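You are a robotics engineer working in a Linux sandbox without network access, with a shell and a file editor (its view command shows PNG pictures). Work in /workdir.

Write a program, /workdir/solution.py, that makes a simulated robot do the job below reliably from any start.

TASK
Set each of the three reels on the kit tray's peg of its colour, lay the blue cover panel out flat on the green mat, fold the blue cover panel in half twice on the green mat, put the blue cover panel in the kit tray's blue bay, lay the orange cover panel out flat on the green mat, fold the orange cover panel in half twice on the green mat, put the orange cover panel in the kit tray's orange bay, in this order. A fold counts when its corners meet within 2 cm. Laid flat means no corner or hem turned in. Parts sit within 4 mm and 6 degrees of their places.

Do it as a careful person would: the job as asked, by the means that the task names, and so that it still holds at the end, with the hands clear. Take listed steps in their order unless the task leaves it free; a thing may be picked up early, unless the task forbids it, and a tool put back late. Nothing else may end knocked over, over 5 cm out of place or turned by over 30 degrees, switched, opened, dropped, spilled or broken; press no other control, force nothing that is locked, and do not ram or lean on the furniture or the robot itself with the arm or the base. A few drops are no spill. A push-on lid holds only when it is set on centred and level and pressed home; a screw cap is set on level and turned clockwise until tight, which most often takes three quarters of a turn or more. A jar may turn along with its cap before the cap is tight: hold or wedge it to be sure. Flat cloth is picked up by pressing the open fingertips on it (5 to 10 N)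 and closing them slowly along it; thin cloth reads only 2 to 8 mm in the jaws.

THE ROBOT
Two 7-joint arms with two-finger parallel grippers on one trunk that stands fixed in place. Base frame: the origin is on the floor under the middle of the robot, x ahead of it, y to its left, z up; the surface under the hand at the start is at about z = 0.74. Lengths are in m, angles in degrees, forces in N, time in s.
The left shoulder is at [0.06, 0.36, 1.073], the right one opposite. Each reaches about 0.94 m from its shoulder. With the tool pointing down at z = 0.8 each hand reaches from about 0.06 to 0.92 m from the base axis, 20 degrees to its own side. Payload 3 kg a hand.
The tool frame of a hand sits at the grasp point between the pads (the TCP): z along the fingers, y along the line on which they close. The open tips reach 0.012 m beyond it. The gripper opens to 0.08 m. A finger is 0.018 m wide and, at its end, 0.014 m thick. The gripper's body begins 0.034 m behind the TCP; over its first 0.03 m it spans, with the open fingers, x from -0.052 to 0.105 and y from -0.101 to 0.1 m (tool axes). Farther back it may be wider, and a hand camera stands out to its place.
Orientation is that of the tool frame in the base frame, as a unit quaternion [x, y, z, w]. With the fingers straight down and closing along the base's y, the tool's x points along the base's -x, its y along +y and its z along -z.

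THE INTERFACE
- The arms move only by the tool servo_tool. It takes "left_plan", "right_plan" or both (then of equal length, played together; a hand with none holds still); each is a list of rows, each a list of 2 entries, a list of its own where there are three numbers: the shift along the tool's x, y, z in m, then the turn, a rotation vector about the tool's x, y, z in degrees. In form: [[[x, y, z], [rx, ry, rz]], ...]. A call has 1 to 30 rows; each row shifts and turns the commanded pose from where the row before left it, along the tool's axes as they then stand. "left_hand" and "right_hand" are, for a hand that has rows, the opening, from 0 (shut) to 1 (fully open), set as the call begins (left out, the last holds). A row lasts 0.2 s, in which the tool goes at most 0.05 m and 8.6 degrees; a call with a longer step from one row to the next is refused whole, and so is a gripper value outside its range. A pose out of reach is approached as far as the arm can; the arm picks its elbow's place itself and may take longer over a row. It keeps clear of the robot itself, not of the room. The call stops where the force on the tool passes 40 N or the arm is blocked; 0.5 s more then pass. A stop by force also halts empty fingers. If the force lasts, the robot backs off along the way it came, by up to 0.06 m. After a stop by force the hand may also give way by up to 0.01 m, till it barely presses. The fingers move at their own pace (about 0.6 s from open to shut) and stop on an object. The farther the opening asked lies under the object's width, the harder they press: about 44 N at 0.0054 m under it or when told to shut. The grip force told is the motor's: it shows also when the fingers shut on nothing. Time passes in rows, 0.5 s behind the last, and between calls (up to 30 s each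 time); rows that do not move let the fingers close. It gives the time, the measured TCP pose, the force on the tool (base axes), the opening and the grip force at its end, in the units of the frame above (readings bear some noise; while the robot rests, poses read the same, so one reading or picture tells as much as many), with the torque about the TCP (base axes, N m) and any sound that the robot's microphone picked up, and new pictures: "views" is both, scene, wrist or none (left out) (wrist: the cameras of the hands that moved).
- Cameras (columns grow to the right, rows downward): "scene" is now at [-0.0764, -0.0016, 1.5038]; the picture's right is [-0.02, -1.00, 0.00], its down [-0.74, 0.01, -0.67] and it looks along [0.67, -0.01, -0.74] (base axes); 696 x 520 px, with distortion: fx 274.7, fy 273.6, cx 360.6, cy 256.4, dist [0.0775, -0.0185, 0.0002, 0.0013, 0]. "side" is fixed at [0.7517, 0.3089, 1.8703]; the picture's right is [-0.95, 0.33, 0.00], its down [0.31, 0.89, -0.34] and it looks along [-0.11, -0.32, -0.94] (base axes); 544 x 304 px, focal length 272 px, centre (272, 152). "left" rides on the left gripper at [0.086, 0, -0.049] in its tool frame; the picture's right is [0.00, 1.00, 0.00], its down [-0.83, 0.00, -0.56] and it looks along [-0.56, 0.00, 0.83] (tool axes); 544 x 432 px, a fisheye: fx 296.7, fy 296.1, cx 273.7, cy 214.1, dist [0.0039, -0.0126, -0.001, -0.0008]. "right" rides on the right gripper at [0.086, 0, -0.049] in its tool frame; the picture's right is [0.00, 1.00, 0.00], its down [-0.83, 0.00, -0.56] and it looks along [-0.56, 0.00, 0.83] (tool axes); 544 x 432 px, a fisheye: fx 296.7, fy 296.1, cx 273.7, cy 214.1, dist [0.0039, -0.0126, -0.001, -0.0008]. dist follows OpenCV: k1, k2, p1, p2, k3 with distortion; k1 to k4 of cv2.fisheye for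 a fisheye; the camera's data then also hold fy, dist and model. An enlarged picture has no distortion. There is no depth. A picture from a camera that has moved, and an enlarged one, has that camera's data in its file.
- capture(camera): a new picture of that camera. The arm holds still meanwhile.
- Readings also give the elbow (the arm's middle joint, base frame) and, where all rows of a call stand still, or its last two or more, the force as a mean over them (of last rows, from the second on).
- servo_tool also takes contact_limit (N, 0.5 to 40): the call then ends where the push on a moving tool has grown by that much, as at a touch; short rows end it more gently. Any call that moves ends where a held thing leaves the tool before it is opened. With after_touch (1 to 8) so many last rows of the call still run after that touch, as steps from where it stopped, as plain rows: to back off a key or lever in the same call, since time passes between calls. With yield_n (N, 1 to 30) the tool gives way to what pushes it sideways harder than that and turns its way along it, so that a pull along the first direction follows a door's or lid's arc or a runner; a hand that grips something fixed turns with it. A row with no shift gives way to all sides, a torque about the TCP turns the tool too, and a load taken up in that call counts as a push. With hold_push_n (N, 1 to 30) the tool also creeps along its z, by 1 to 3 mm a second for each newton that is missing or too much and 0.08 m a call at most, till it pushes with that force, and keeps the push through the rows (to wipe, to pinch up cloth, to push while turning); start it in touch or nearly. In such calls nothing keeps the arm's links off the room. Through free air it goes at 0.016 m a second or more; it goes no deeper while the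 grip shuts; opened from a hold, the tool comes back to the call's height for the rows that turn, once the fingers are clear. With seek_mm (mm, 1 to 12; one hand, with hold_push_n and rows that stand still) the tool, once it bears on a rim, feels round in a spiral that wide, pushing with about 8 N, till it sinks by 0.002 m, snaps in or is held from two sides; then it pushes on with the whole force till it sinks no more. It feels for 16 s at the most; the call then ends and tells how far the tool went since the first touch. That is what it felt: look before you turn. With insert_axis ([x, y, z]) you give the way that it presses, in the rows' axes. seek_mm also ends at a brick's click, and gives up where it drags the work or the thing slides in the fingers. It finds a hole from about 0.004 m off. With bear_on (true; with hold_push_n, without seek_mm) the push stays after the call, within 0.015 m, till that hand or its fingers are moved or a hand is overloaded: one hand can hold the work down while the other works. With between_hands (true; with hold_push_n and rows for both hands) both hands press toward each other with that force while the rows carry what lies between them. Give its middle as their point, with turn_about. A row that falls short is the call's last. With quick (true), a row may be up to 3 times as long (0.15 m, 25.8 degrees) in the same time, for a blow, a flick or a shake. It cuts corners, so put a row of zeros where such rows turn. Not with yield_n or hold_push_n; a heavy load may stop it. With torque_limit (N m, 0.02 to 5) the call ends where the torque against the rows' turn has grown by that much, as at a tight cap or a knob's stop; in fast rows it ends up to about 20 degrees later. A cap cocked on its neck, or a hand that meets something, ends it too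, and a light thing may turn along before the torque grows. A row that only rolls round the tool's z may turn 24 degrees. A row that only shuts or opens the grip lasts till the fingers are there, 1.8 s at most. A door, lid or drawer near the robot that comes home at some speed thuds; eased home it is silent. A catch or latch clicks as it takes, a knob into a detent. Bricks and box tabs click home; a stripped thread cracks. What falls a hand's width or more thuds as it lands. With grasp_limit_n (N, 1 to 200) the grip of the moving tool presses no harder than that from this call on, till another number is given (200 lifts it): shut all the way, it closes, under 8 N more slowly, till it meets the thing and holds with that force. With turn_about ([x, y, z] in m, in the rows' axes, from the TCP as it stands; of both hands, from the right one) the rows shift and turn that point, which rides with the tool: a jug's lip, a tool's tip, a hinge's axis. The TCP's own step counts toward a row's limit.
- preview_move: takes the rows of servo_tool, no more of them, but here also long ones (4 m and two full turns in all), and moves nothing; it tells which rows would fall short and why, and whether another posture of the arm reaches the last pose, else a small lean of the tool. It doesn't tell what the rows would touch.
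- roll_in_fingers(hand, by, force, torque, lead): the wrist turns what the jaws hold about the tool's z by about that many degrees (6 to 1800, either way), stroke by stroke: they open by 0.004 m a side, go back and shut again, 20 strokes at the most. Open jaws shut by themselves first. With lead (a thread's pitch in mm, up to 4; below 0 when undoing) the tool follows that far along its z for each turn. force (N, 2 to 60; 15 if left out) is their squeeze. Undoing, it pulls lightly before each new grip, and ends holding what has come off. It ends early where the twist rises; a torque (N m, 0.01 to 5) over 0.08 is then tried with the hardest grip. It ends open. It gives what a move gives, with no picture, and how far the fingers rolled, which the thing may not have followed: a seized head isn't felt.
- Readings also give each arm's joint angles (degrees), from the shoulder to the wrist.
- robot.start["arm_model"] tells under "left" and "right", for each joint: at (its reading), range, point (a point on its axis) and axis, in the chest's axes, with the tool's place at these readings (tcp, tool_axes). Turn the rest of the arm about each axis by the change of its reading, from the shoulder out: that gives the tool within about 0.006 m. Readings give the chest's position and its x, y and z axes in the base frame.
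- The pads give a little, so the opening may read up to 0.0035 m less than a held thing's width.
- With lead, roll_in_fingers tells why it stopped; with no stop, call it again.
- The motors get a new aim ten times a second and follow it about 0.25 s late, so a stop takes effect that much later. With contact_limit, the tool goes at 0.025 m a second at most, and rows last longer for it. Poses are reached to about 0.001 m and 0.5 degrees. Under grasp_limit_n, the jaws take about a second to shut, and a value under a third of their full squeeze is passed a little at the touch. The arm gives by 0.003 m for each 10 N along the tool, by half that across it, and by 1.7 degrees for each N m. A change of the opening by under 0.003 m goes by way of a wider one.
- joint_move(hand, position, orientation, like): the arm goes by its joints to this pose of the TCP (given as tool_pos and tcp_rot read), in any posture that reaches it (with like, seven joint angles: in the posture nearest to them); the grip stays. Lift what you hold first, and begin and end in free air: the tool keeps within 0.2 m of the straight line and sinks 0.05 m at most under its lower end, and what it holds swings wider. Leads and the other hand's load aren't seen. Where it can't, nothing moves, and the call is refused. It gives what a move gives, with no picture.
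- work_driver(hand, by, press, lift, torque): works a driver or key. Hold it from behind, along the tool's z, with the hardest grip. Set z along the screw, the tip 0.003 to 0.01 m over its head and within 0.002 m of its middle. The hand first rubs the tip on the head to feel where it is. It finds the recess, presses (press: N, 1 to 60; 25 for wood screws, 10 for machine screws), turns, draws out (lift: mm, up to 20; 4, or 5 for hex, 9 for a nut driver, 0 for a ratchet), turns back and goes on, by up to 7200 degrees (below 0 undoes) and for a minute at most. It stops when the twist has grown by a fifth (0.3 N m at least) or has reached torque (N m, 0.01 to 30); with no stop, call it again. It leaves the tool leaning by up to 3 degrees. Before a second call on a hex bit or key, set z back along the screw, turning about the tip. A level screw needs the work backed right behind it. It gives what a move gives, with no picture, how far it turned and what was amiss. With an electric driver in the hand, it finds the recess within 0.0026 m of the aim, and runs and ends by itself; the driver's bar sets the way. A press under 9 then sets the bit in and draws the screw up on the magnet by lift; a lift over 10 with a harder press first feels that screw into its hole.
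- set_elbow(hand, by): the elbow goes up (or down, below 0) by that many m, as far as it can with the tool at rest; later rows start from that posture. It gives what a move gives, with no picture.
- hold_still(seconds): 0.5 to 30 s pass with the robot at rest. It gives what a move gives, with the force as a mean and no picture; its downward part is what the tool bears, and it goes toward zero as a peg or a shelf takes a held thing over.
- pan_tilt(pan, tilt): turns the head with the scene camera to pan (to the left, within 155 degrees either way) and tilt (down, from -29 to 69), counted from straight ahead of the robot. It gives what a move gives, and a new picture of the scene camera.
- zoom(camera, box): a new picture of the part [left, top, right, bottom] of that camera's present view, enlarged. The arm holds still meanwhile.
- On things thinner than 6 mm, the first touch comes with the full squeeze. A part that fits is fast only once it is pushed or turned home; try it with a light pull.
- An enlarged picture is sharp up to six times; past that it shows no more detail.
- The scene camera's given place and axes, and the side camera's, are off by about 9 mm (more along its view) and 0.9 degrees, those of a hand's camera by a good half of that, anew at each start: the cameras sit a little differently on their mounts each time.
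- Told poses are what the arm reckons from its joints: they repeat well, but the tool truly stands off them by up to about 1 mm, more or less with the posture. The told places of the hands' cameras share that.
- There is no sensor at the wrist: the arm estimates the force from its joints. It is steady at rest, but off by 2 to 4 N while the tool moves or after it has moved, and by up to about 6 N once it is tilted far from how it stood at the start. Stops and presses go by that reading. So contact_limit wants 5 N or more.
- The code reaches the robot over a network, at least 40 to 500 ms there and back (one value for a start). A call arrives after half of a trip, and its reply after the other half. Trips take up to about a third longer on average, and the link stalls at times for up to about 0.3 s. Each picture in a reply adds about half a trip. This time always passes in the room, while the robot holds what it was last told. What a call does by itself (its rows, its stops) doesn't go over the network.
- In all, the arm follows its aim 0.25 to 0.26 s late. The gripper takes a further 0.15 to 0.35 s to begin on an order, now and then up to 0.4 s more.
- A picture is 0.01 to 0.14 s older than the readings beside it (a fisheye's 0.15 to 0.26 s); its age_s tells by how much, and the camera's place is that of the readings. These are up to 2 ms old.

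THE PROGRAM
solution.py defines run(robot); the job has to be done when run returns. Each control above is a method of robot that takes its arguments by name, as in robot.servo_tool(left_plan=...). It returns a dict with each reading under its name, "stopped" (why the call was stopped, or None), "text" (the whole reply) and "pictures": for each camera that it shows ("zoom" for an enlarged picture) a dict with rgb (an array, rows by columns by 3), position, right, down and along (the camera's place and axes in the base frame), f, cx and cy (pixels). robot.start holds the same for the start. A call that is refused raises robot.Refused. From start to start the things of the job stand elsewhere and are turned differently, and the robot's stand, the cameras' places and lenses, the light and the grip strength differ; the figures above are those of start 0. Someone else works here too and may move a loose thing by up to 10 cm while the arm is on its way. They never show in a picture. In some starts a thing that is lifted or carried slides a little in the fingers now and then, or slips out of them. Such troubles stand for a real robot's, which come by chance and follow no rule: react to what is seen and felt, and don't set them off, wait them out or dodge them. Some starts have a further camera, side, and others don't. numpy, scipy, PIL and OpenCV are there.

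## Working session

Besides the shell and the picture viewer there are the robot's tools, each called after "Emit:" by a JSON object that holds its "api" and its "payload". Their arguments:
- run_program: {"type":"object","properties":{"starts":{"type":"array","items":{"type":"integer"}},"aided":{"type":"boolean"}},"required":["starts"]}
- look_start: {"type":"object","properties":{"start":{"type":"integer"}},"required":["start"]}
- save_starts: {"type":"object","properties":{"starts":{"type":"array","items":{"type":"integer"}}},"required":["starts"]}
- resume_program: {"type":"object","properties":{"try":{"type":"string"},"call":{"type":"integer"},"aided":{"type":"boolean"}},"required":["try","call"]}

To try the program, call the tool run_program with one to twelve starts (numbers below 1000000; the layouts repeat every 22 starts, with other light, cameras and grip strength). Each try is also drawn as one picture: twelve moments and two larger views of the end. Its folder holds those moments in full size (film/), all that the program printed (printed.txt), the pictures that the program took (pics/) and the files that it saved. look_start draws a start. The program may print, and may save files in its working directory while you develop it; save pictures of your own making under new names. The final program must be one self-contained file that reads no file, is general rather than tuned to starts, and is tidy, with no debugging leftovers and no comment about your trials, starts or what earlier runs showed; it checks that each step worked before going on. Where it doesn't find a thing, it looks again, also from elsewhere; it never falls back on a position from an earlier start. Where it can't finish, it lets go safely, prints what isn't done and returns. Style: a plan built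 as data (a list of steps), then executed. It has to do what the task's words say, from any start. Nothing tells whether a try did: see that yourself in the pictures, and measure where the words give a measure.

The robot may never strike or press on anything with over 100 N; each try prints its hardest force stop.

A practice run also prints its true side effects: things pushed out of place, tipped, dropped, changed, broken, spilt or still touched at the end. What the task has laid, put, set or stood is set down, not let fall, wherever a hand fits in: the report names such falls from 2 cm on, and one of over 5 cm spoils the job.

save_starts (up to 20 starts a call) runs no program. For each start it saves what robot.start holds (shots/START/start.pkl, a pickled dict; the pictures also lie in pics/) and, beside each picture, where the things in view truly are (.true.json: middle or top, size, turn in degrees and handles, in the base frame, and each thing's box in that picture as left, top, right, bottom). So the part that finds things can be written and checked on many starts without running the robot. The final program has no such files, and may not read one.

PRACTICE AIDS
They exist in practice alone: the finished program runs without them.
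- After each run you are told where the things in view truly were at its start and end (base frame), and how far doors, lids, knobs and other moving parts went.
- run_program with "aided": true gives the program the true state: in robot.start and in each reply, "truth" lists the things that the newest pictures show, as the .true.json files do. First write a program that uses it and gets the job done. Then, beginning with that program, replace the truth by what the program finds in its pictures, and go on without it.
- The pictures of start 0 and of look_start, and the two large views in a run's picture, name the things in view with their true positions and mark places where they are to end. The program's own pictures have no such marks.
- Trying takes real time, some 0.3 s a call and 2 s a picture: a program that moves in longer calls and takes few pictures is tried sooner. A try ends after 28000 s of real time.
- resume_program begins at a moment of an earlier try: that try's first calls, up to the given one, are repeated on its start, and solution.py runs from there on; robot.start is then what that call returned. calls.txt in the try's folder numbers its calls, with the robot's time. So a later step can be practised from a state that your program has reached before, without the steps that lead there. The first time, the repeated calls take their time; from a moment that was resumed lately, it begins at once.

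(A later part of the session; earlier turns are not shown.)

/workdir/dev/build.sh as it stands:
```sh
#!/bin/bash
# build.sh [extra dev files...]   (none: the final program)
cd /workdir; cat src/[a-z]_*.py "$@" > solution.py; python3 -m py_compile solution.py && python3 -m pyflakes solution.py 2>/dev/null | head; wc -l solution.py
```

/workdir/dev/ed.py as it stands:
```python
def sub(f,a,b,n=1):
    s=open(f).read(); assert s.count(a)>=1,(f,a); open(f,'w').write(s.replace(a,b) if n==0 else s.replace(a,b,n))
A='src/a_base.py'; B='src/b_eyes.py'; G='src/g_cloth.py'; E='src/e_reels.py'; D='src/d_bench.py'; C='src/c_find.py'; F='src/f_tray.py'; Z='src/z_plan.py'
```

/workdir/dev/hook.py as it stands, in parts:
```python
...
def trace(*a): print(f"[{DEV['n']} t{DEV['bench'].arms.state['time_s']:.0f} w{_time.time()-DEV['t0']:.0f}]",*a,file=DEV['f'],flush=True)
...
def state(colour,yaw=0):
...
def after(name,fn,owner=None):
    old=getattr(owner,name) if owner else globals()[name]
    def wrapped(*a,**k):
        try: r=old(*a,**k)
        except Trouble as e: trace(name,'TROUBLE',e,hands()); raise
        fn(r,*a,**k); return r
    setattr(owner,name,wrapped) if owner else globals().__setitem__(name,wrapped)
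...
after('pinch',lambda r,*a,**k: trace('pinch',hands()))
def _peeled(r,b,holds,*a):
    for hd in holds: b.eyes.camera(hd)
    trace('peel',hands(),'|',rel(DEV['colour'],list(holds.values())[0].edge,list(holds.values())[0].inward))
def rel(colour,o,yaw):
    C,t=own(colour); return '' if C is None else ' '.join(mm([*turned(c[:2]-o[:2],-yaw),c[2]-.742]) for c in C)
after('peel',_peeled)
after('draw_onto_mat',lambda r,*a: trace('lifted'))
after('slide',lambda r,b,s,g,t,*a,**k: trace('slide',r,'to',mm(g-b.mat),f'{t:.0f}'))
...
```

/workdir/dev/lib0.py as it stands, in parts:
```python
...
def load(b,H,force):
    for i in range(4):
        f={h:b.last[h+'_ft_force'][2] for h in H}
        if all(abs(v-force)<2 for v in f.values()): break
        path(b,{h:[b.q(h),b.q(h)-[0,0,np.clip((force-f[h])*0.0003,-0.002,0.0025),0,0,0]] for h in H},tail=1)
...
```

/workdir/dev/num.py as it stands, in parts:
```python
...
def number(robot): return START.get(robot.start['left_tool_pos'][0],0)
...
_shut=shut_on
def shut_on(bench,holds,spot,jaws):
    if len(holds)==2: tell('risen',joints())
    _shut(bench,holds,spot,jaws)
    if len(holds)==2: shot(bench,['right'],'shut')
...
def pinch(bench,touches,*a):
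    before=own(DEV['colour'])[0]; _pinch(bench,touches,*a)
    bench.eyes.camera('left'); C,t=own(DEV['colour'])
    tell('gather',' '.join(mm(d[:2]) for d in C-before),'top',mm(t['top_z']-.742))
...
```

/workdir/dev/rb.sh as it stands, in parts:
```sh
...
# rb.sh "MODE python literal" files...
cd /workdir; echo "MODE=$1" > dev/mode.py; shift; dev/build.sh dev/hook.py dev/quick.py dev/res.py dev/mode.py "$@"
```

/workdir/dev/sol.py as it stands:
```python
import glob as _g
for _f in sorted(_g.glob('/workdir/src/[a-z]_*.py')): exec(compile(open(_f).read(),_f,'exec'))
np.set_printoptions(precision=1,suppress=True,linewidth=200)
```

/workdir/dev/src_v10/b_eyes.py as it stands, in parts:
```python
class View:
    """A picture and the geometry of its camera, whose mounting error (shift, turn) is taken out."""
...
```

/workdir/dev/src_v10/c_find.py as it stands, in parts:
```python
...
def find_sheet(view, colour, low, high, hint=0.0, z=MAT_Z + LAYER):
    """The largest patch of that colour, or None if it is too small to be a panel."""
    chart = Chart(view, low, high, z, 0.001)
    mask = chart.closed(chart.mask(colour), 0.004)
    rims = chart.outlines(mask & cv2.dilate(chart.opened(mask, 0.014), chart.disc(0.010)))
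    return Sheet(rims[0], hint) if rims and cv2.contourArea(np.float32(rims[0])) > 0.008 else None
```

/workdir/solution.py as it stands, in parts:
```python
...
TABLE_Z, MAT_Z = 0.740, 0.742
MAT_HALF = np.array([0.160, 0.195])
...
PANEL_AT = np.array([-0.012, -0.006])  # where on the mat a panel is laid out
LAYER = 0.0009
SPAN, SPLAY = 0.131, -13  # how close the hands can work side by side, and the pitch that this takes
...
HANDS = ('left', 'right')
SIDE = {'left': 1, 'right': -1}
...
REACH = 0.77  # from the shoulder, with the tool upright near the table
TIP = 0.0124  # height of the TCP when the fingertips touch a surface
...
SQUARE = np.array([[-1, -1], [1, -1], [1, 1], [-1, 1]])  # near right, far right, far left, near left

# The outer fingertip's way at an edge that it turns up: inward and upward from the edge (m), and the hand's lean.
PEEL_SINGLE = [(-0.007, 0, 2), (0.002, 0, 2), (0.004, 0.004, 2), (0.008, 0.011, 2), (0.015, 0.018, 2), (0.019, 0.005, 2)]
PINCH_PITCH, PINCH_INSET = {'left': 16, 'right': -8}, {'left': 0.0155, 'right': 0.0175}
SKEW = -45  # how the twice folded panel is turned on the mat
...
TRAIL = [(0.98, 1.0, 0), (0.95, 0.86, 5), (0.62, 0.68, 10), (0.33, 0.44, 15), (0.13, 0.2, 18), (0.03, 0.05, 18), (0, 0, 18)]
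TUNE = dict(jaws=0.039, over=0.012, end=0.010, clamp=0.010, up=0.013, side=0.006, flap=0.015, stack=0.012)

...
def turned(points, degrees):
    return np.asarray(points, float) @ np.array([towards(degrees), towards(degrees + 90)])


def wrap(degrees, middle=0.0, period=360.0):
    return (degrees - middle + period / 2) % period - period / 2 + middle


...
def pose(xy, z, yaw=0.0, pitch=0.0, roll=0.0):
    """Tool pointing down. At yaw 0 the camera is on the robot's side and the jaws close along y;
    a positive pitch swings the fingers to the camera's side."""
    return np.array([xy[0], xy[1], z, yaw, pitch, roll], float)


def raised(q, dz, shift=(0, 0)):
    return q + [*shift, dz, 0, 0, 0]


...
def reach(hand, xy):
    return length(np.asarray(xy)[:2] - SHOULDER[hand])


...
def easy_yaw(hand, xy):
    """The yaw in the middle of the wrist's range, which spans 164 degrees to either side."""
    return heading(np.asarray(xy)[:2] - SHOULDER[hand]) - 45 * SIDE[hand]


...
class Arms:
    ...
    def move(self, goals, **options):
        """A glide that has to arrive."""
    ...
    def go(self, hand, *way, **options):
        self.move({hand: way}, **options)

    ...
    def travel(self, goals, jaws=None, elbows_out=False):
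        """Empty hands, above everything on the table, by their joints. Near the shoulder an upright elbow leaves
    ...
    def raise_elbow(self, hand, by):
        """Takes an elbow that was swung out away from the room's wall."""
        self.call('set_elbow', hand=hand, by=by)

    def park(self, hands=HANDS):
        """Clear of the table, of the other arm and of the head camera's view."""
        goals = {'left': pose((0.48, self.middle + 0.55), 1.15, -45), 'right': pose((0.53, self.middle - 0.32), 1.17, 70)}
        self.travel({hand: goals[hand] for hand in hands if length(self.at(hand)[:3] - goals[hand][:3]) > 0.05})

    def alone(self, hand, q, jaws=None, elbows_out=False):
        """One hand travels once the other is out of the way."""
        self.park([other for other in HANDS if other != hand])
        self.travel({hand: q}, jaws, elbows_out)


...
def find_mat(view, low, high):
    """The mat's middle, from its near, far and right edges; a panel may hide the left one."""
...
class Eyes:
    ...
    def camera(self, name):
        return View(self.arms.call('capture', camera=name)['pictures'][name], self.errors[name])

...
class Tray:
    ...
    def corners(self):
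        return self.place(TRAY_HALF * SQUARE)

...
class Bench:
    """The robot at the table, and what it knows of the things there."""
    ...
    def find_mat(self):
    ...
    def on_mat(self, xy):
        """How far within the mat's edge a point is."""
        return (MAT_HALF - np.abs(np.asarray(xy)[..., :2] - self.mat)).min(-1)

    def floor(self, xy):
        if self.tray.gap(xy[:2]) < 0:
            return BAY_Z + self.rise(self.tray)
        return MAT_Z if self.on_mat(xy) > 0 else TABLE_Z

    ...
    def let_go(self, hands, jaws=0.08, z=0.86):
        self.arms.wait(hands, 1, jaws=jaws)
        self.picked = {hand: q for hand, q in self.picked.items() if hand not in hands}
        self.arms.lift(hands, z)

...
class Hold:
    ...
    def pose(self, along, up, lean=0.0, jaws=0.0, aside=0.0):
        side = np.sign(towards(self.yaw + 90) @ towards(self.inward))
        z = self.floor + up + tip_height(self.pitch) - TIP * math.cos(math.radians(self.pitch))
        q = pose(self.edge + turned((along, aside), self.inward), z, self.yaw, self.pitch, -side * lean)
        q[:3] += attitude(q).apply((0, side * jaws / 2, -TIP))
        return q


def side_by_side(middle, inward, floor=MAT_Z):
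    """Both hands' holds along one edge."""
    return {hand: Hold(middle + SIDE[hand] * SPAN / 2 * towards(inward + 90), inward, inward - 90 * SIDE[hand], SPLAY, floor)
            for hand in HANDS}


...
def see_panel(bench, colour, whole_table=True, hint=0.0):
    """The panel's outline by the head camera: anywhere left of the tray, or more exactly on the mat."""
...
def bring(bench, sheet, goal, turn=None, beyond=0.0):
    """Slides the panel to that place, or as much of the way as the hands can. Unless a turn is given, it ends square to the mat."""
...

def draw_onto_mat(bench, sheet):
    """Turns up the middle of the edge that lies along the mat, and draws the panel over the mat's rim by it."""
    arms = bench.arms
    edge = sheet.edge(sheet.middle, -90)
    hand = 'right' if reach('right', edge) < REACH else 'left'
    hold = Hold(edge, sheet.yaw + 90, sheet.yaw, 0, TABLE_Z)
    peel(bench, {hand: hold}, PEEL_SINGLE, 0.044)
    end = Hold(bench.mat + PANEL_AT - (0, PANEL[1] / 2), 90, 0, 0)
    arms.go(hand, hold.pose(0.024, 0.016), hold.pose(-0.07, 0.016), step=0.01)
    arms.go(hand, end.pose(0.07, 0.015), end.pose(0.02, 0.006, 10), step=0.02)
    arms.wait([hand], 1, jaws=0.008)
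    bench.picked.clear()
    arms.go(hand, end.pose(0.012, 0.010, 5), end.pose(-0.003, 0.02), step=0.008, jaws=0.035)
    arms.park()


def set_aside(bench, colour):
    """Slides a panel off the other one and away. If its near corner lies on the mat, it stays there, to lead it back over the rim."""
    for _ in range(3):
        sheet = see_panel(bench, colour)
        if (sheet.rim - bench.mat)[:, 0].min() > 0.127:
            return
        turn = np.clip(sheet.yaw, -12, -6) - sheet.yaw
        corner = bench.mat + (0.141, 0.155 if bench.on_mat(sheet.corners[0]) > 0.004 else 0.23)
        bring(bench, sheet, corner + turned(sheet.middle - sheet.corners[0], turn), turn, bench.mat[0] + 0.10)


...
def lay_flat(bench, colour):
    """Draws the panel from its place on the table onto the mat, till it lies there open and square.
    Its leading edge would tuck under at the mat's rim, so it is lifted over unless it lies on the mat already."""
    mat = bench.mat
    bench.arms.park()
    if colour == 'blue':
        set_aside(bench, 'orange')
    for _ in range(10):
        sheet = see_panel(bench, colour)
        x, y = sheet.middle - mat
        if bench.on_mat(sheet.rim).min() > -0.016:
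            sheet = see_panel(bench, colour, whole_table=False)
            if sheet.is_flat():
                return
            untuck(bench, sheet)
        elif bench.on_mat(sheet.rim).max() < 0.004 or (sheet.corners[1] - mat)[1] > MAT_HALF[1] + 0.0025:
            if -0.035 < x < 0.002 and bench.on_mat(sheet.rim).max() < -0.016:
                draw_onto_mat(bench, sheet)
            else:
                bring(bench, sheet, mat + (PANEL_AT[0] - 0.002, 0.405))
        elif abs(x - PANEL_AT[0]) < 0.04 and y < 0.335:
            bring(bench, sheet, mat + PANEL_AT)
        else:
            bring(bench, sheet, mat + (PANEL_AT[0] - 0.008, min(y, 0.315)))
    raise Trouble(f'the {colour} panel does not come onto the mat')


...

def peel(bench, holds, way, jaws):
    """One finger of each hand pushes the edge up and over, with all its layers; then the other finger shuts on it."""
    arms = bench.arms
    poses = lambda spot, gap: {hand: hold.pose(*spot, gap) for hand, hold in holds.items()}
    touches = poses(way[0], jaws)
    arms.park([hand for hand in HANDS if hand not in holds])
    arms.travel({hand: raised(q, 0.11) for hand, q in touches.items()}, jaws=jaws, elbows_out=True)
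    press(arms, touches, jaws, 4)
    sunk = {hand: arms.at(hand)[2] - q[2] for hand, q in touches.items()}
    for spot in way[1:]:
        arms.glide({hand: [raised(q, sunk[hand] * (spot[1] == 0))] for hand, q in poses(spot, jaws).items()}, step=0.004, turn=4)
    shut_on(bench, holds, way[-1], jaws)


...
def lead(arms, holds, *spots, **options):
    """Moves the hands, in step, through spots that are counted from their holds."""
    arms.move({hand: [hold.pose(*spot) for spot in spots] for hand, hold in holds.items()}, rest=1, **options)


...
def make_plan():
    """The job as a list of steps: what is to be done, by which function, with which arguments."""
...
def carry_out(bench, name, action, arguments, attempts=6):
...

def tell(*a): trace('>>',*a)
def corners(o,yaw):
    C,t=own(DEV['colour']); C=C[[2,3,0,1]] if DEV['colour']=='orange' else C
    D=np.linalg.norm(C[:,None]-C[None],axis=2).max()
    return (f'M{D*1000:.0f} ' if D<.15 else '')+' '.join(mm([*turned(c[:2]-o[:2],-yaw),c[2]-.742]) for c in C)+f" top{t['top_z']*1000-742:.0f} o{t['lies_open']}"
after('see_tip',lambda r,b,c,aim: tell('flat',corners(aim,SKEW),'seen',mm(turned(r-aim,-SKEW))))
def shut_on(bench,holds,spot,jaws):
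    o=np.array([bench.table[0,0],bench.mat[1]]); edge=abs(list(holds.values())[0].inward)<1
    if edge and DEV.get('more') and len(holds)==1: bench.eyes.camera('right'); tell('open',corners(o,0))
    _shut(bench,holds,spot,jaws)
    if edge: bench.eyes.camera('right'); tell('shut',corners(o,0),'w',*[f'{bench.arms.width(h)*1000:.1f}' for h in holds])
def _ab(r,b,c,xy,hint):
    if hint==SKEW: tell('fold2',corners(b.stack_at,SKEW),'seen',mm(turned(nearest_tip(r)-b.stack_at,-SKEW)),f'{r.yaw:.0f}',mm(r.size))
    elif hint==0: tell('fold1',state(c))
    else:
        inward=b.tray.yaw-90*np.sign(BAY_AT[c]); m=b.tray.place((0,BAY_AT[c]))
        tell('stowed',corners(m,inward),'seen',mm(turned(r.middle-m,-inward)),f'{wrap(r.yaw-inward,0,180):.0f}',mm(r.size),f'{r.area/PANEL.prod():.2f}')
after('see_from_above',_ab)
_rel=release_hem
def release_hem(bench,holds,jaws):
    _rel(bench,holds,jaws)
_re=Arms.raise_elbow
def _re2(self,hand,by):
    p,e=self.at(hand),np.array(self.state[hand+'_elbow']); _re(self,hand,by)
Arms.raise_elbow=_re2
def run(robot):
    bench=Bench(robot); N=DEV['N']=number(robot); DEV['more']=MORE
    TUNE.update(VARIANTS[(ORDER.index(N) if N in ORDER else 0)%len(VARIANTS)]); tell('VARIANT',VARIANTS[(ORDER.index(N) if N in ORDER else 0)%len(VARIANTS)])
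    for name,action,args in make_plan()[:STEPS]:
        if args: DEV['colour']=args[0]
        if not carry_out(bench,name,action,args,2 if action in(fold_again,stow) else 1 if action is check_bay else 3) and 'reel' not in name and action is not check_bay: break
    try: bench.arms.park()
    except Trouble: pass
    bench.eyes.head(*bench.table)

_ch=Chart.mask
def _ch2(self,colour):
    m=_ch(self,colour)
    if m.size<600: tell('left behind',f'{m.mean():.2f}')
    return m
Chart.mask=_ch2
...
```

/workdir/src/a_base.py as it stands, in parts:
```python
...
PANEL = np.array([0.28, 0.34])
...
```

```bash
cd /workdir && grep -nE 'overhangs|MOVE|fold1' runs/083_start2/trace.txt | cut -c1-700; python - <<'E'
import re
L=[l.split() for l in open('/workdir/runs/083_start2/calls.txt') if l[0].isdigit()]
T={int(l[0]):(float(l[1]),l[3]) for l in L}
for l in open('/workdir/runs/083_start2/trace.txt'):
    if 'overhangs' in l and ',' in l:
        n=int(l[1:].split()[0]); print([f"{T[i][1][:2]}{T[i][0]-T[i-1][0]:.1f}" for i in range(n-11,n+5)])
E
grep -E 'jm l' runs/083_start2/trace.txt | tail -5; cat > dev/flat.py <<'E'
import pickle,glob,sys
exec(open('dev/sol.py').read())
for d in sorted(glob.glob('runs/08[13]_start*')):
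    L=pickle.load(open(d+'/log.pkl','rb'))
    for e in L:
        if e['tag'][:2]==['see_panel','fold_once']:
            p=dict(e['pic'],rgb=cv2.imread(d+'/'+e['file'])[...,::-1].copy()); v=View(p,e['errors']['scene']); m=e['mat']
            S=[(c,find_sheet(v,c,m-.22,m+.22)) for c in ('blue','orange')]; c,s=max([x for x in S if x[1]],key=lambda x:x[1].area)
            print(d[5:],c,np.round(np.linalg.norm(s.corners-np.roll(s.corners,-1,0),axis=1)*1000),f'{s.area/PANEL.prod():.3f}')
E
python dev/flat.py | column -c 200
```

```text
19:[35 t54 w84] MOVE a move was stopped in row 8 (right hand): the held thing left the tool; the commanded pose is now the measured one r:82,-138,152 y71 r0.54 F0 w0.0 time_s: 54.1 left_tool_pos: [0.4798, 0.6137, 1.1504] left_tcp_rot: [0.383, 0.924, -0.001, 0.0] left_ft_force: [-1.3, 0.3, -1.0] left_moment: [0.06, -0.01, -0.08] left_gripper_width: 0.08 left_grasp_force: 0.0 left_joint angles: [-29.3, -12.4, -1.8, 120.7, -0.3, 71.7, -76.0] left_elbow: [0.0702, 0.3678, 1.399] right_tool_pos: [0.5218, -0.0734, 0.8937] right_tcp_rot: [-0.579, 0.816, 0.003, 0.0] right_ft_force: [0.3, -1 [([33.0, 14.6, -1.2, 128.4, 1.0, 37.0, -39.6], [0.1941, -0.275, 1.3579])]
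34:[70 t103 w154] MOVE a move was stopped in row 9 (right hand): the held thing left the tool; the commanded pose is now the measured one r:209,-112,154 y66 r0.67 F1 w0.0 time_s: 103.0 left_tool_pos: [0.4801, 0.6134, 1.1516] left_tcp_rot: [0.384, 0.924, 0.001, 0.0] left_ft_force: [-0.5, -0.1, 0.4] left_moment: [0.0, -0.04, -0.08] left_gripper_width: 0.08 left_grasp_force: 0.1 left_joint angles: [-29.2, -12.5, -1.9, 120.6, -0.4, 71.7, -75.9] left_elbow: [0.0691, 0.3679, 1.3989] right_tool_pos: [0.6488, -0.0477, 0.8958] right_tcp_rot: [-0.542, 0.841, -0.001, 0.004] right_ft_force: [-0.8 [([26.6, 31.9, 1.6, 100.1, -1.3, 47.6, -36.8], [0.271, -0.2519, 1.2979])]
76:[136 t216 w378] >> fold1 H near -7,-2 far -8,3 ang -0.8 top15
81:[148 t240 w434] >> overhangs 10,19
94:[176 t291 w615] >> overhangs 26
138:[254 t446 w1065] >> fold1 H near -8,4 far -9,5 ang -6.3 top15
143:[266 t469 w1179] >> overhangs 12,19
146:[269 t476 w1248] MOVE the left hand fell short of [  0.402   0.25    1.044 -90.    -13.     10.   ]  time_s: 475.7 left_tool_pos: [0.3617, 0.1546, 0.9124] left_tcp_rot: [0.703, 0.703, -0.068, 0.089] left_ft_force: [-1.1, -0.6, -1.1] left_moment: [0.06, -0.1, -0.1] left_gripper_width: 0.002 left_grasp_force: 6.6 left_joint angles: [43.4, 7.7, -21.1, 136.2, -153.9, -32.8, 91.0] left_elbow: [0.1661, 0.2999, 1.376] left hand out of reach, approached as far as the arm can: row 4 (row 4: joint 6 at its end (1 is at the sh [([43.4, 7.7, -21.1, 136.2, -153.9, -32.8, 91.0], [0.1661, 0.2999, 1.376]), ([-37.6, 26.1, 83.5, 142.5, -36.9, 29.5, -15.6], [0.2271, -0.385, 1.353])]
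153:[281 t501 w1401] >> fold1 H near -26,-11 far -13,2 ang -37.1 top49
['se1.3', 'jo3.6', 'jo3.8', 'se3.0', 'se3.1', 'se1.5', 'se1.5', 'se1.5', 'se1.5', 'se0.9', 'ca0.1', 'se1.8', 'se1.2', 'se1.3', 'se3.0', 'se2.8']
['se1.1', 'jo3.5', 'jo3.3', 'se3.0', 'se3.1', 'se1.5', 'se1.5', 'se1.5', 'se1.6', 'se1.0', 'ca0.0', 'se1.7', 'se3.7', 'se1.2', 'se1.5', 'se1.2']
[223 t387 w874] jm l [-29, -12, -2, 121, 0, 72, -76] [0.07, 0.3679, 1.3991] err -0,0,0
[238 t415 w931] jm l [-44, 56, 92, 157, -89, 67, -61] [0.3041, 0.4819, 1.2523] err 0,0,-0
[251 t443 w1057] jm l [-29, -12, -2, 121, 0, 72, -76] [0.0689, 0.369, 1.3991] err 0,-0,-0
[257 t454 w1073] jm l [-75, 54, 82, 156, -90, 40, -8] [0.2091, 0.592, 1.2489] err -0,-0,-0
[277 t496 w1389] jm l [-28, -12, -3, 121, -1, 72, -76] [0.069, 0.369, 1.399] err -0,0,0bash: column: command not found
Exception ignored on flushing sys.stdout:
BrokenPipeError: [Errno 32] Broken pipe
```

```bash
cd /workdir && (python dev/flat.py > /tmp/flat.txt 2>&1 &) ; cp -r src dev/src_v11 && python - <<'E'
exec(open('dev/ed.py').read())
s=open(G).read()
a,b=s.index('def draw_onto_mat'),s.index('def set_aside')
s=s[:a]+'''def lift_corner(bench, sheet, index):
    """Pinches up one of the panel's right corners and draws it over the mat's rim, along the diagonal."""
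    arms, corner, inward = bench.arms, sheet.corners[index], -SQUARE[index]
    spot, yaw = corner + turned(inward * TUNE['spot'], sheet.yaw), sheet.yaw + 90 + TUNE['diag'] * inward[0]
    shift = (corner - sheet.middle) * (corner[1] - bench.mat[1] - 0.135) / (sheet.middle - corner)[1]
    hand = 'right' if reach('right', spot) < REACH - 0.03 else 'left'
    grip = pose(spot, bench.floor(spot) + TIP + LAYER, wrap(yaw, easy_yaw(hand, spot), 180))
    arms.alone(hand, raised(grip, 0.105), jaws=TUNE['jaws2'], elbows_out=True)
    pinch(bench, {hand: grip}, TUNE['jaws2'])
    arms.go(hand, raised(grip, 0.022, 0.1 * shift), raised(grip, 0.022, 0.8 * shift), raised(grip, 0.008, shift), step=0.012)
    bench.let_go([hand], jaws=0.05)
    arms.park()


'''+s[b:]
a,b=s.index('def peel'),s.index('def shut_on')
s=s[:a]+s[b:]
a,b=s.index("        elif bench.on_mat(sheet.rim).max() < 0.004"),s.index("        elif abs(x - PANEL_AT[0])")
s=s[:a]+'''        elif (sheet.corners[int(x < 0.03)] - mat)[1] > MAT_HALF[1] - 0.004:
            lift_corner(bench, sheet, int(x < 0.03))
'''+s[b:]
open(G,'w').write(s)
sub(A,"stack=0.012)","stack=0.010, spot=(0.036, 0.018), diag=0, jaws2=0.039)")
s=open(A).read(); a,b=s.index("# The outer fingertip's way"),s.index('PINCH_PITCH'); open(A,'w').write(s[:a]+s[b:])
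s=open('dev/hook.py').read(); a,b=s.index('def _peeled'),s.index('def rel('); s=s[:a]+s[b:]
s=s.replace("after('peel',_peeled)\n","").replace("after('draw_onto_mat'","after('lift_corner'"); open('dev/hook.py','w').write(s)
open('dev/p3.py','w').write('''

def tell(*a): trace('>>',*a)
def probe(bench):
    arms=bench.arms; bench.eyes.calibrate=lambda rise: np.array([.44,.065]); bench.find_mat(); rim=.25
    J=lambda t: tell(t,*[np.round(arms.state[h+'_joint angles']).astype(int).tolist() for h in HANDS],round(arms.state['time_s'],1))
    po=arms.posture
    for y,hs,swing,splay in ((-.027,HANDS,1,0),(-.027,['left'],1,0),(-.027,HANDS,.75,0),(-.027,HANDS,1,-3),(-.06,HANDS,1,0),(-.08,HANDS,1,0)):
      try:
        arms.park(); tell('--',y,hs,swing,splay); arms.posture=lambda h,q,s: po(h,q,s*(swing if h=='left' else 1))
        holds={h:v for h,v in side_by_side(np.array([rim,y+0.021+SPAN/2]),0,TABLE_Z).items() if h in hs}; lean,deep=19,.017; touch=-.0072
        for v in holds.values(): v.pitch+=splay
        spots=[(0.05,0.03),(touch-.013,.014),(touch-.013,-deep),(touch,-deep),(-0.004,-0.010),(-0.003,-0.002),(.004,0.005),(.01,.013)]
        arms.travel({hand: raised(hold.pose(0.12,0.10,10,0.08),0,(0,0.05*SIDE[hand])) for hand,hold in holds.items()},jaws=0.08,elbows_out=True); J('start')
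        arms.move({h:[hold.pose(*s,lean,.08) for s in spots] for h,hold in holds.items()},step=.025)
        lead(arms,holds,(.01,.013,lean),jaws=0); J('shut')
        lead(arms,holds,(0.03,0.033,10),(0.055,0.06,5),step=.025); J('up')
        lead(arms,holds,(0.08,0.10,5),step=.025); J('up2')
        if len(hs)>1: arms.raise_elbow('right',.03)
        lead(arms,holds,(0.13,0.19,0,0,0.4*(.11-y)),(0.15,0.29,-10,0,.9*(.11-y)),step=0.025); J('aside')
      except Trouble as t: tell(t); J('trouble')
_lg=Bench.let_go
def _lg2(self,hands_,**k):
    if k.get('jaws')==0.05: self.eyes.camera(hands_[0]); _lg(self,hands_,**k); self.eyes.camera(hands_[0])
    else: _lg(self,hands_,**k)
Bench.let_go=_lg2
def run(robot):
    bench=Bench(robot); N=number(robot)
    if N==2: return probe(bench)
    V=[dict(),dict(spot=(.029,.029),diag=45,jaws2=.042)][[6,16,17,4,7,11,14,18,20,5,12].index(N)%2]; TUNE.update(V); tell('VARIANT',V)
    for name,action,args in make_plan()[:4]: carry_out(bench,name,action,args,3)
    def prep(b):
        b.arms.park(); set_aside(b,'orange'); s=see_panel(b,'blue'); y=s.corners[1][1]-b.mat[1]
        if y<.195: bring(b,s,s.middle+(0,.215-y),0)
    carry_out(bench,'prep',prep,(),2)
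    carry_out(bench,'blue',lay_flat,('blue',),2)
    def orange(b):
        DEV['colour']='orange'; s=see_panel(b,'orange'); y=s.corners[0][1]-b.mat[1]
        if y<.195: bring(b,s,s.middle+(0,.23-y),0); s=see_panel(b,'orange')
        lift_corner(b,s,0); see_panel(b,'orange')
    carry_out(bench,'orange',orange,(),2)
''')
E
grep -n "side_by_side\|Hold(" src/*.py | head -3; dev/build.sh dev/hook.py dev/p3.py; python - <<'E'
s=open('/workdir/solution.py').read(); n=open('/workdir/dev/num.py').read().split('def joints')[0]
open('/workdir/solution.py','w').write(s+n)
E
python -m py_compile solution.py
```

```text
src/f_tray.py:17:def side_by_side(middle, inward, floor=MAT_Z):
src/f_tray.py:19:    return {hand: Hold(middle + SIDE[hand] * SPAN / 2 * towards(inward + 90), inward, inward - 90 * SIDE[hand], SPLAY, floor)
src/f_tray.py:28:    return Hold(corner + flap * towards(inward + diagonal), inward + diagonal, inward + diagonal + 90, 0, BAY_Z + bench.rise(tray))
1454 solution.py
```

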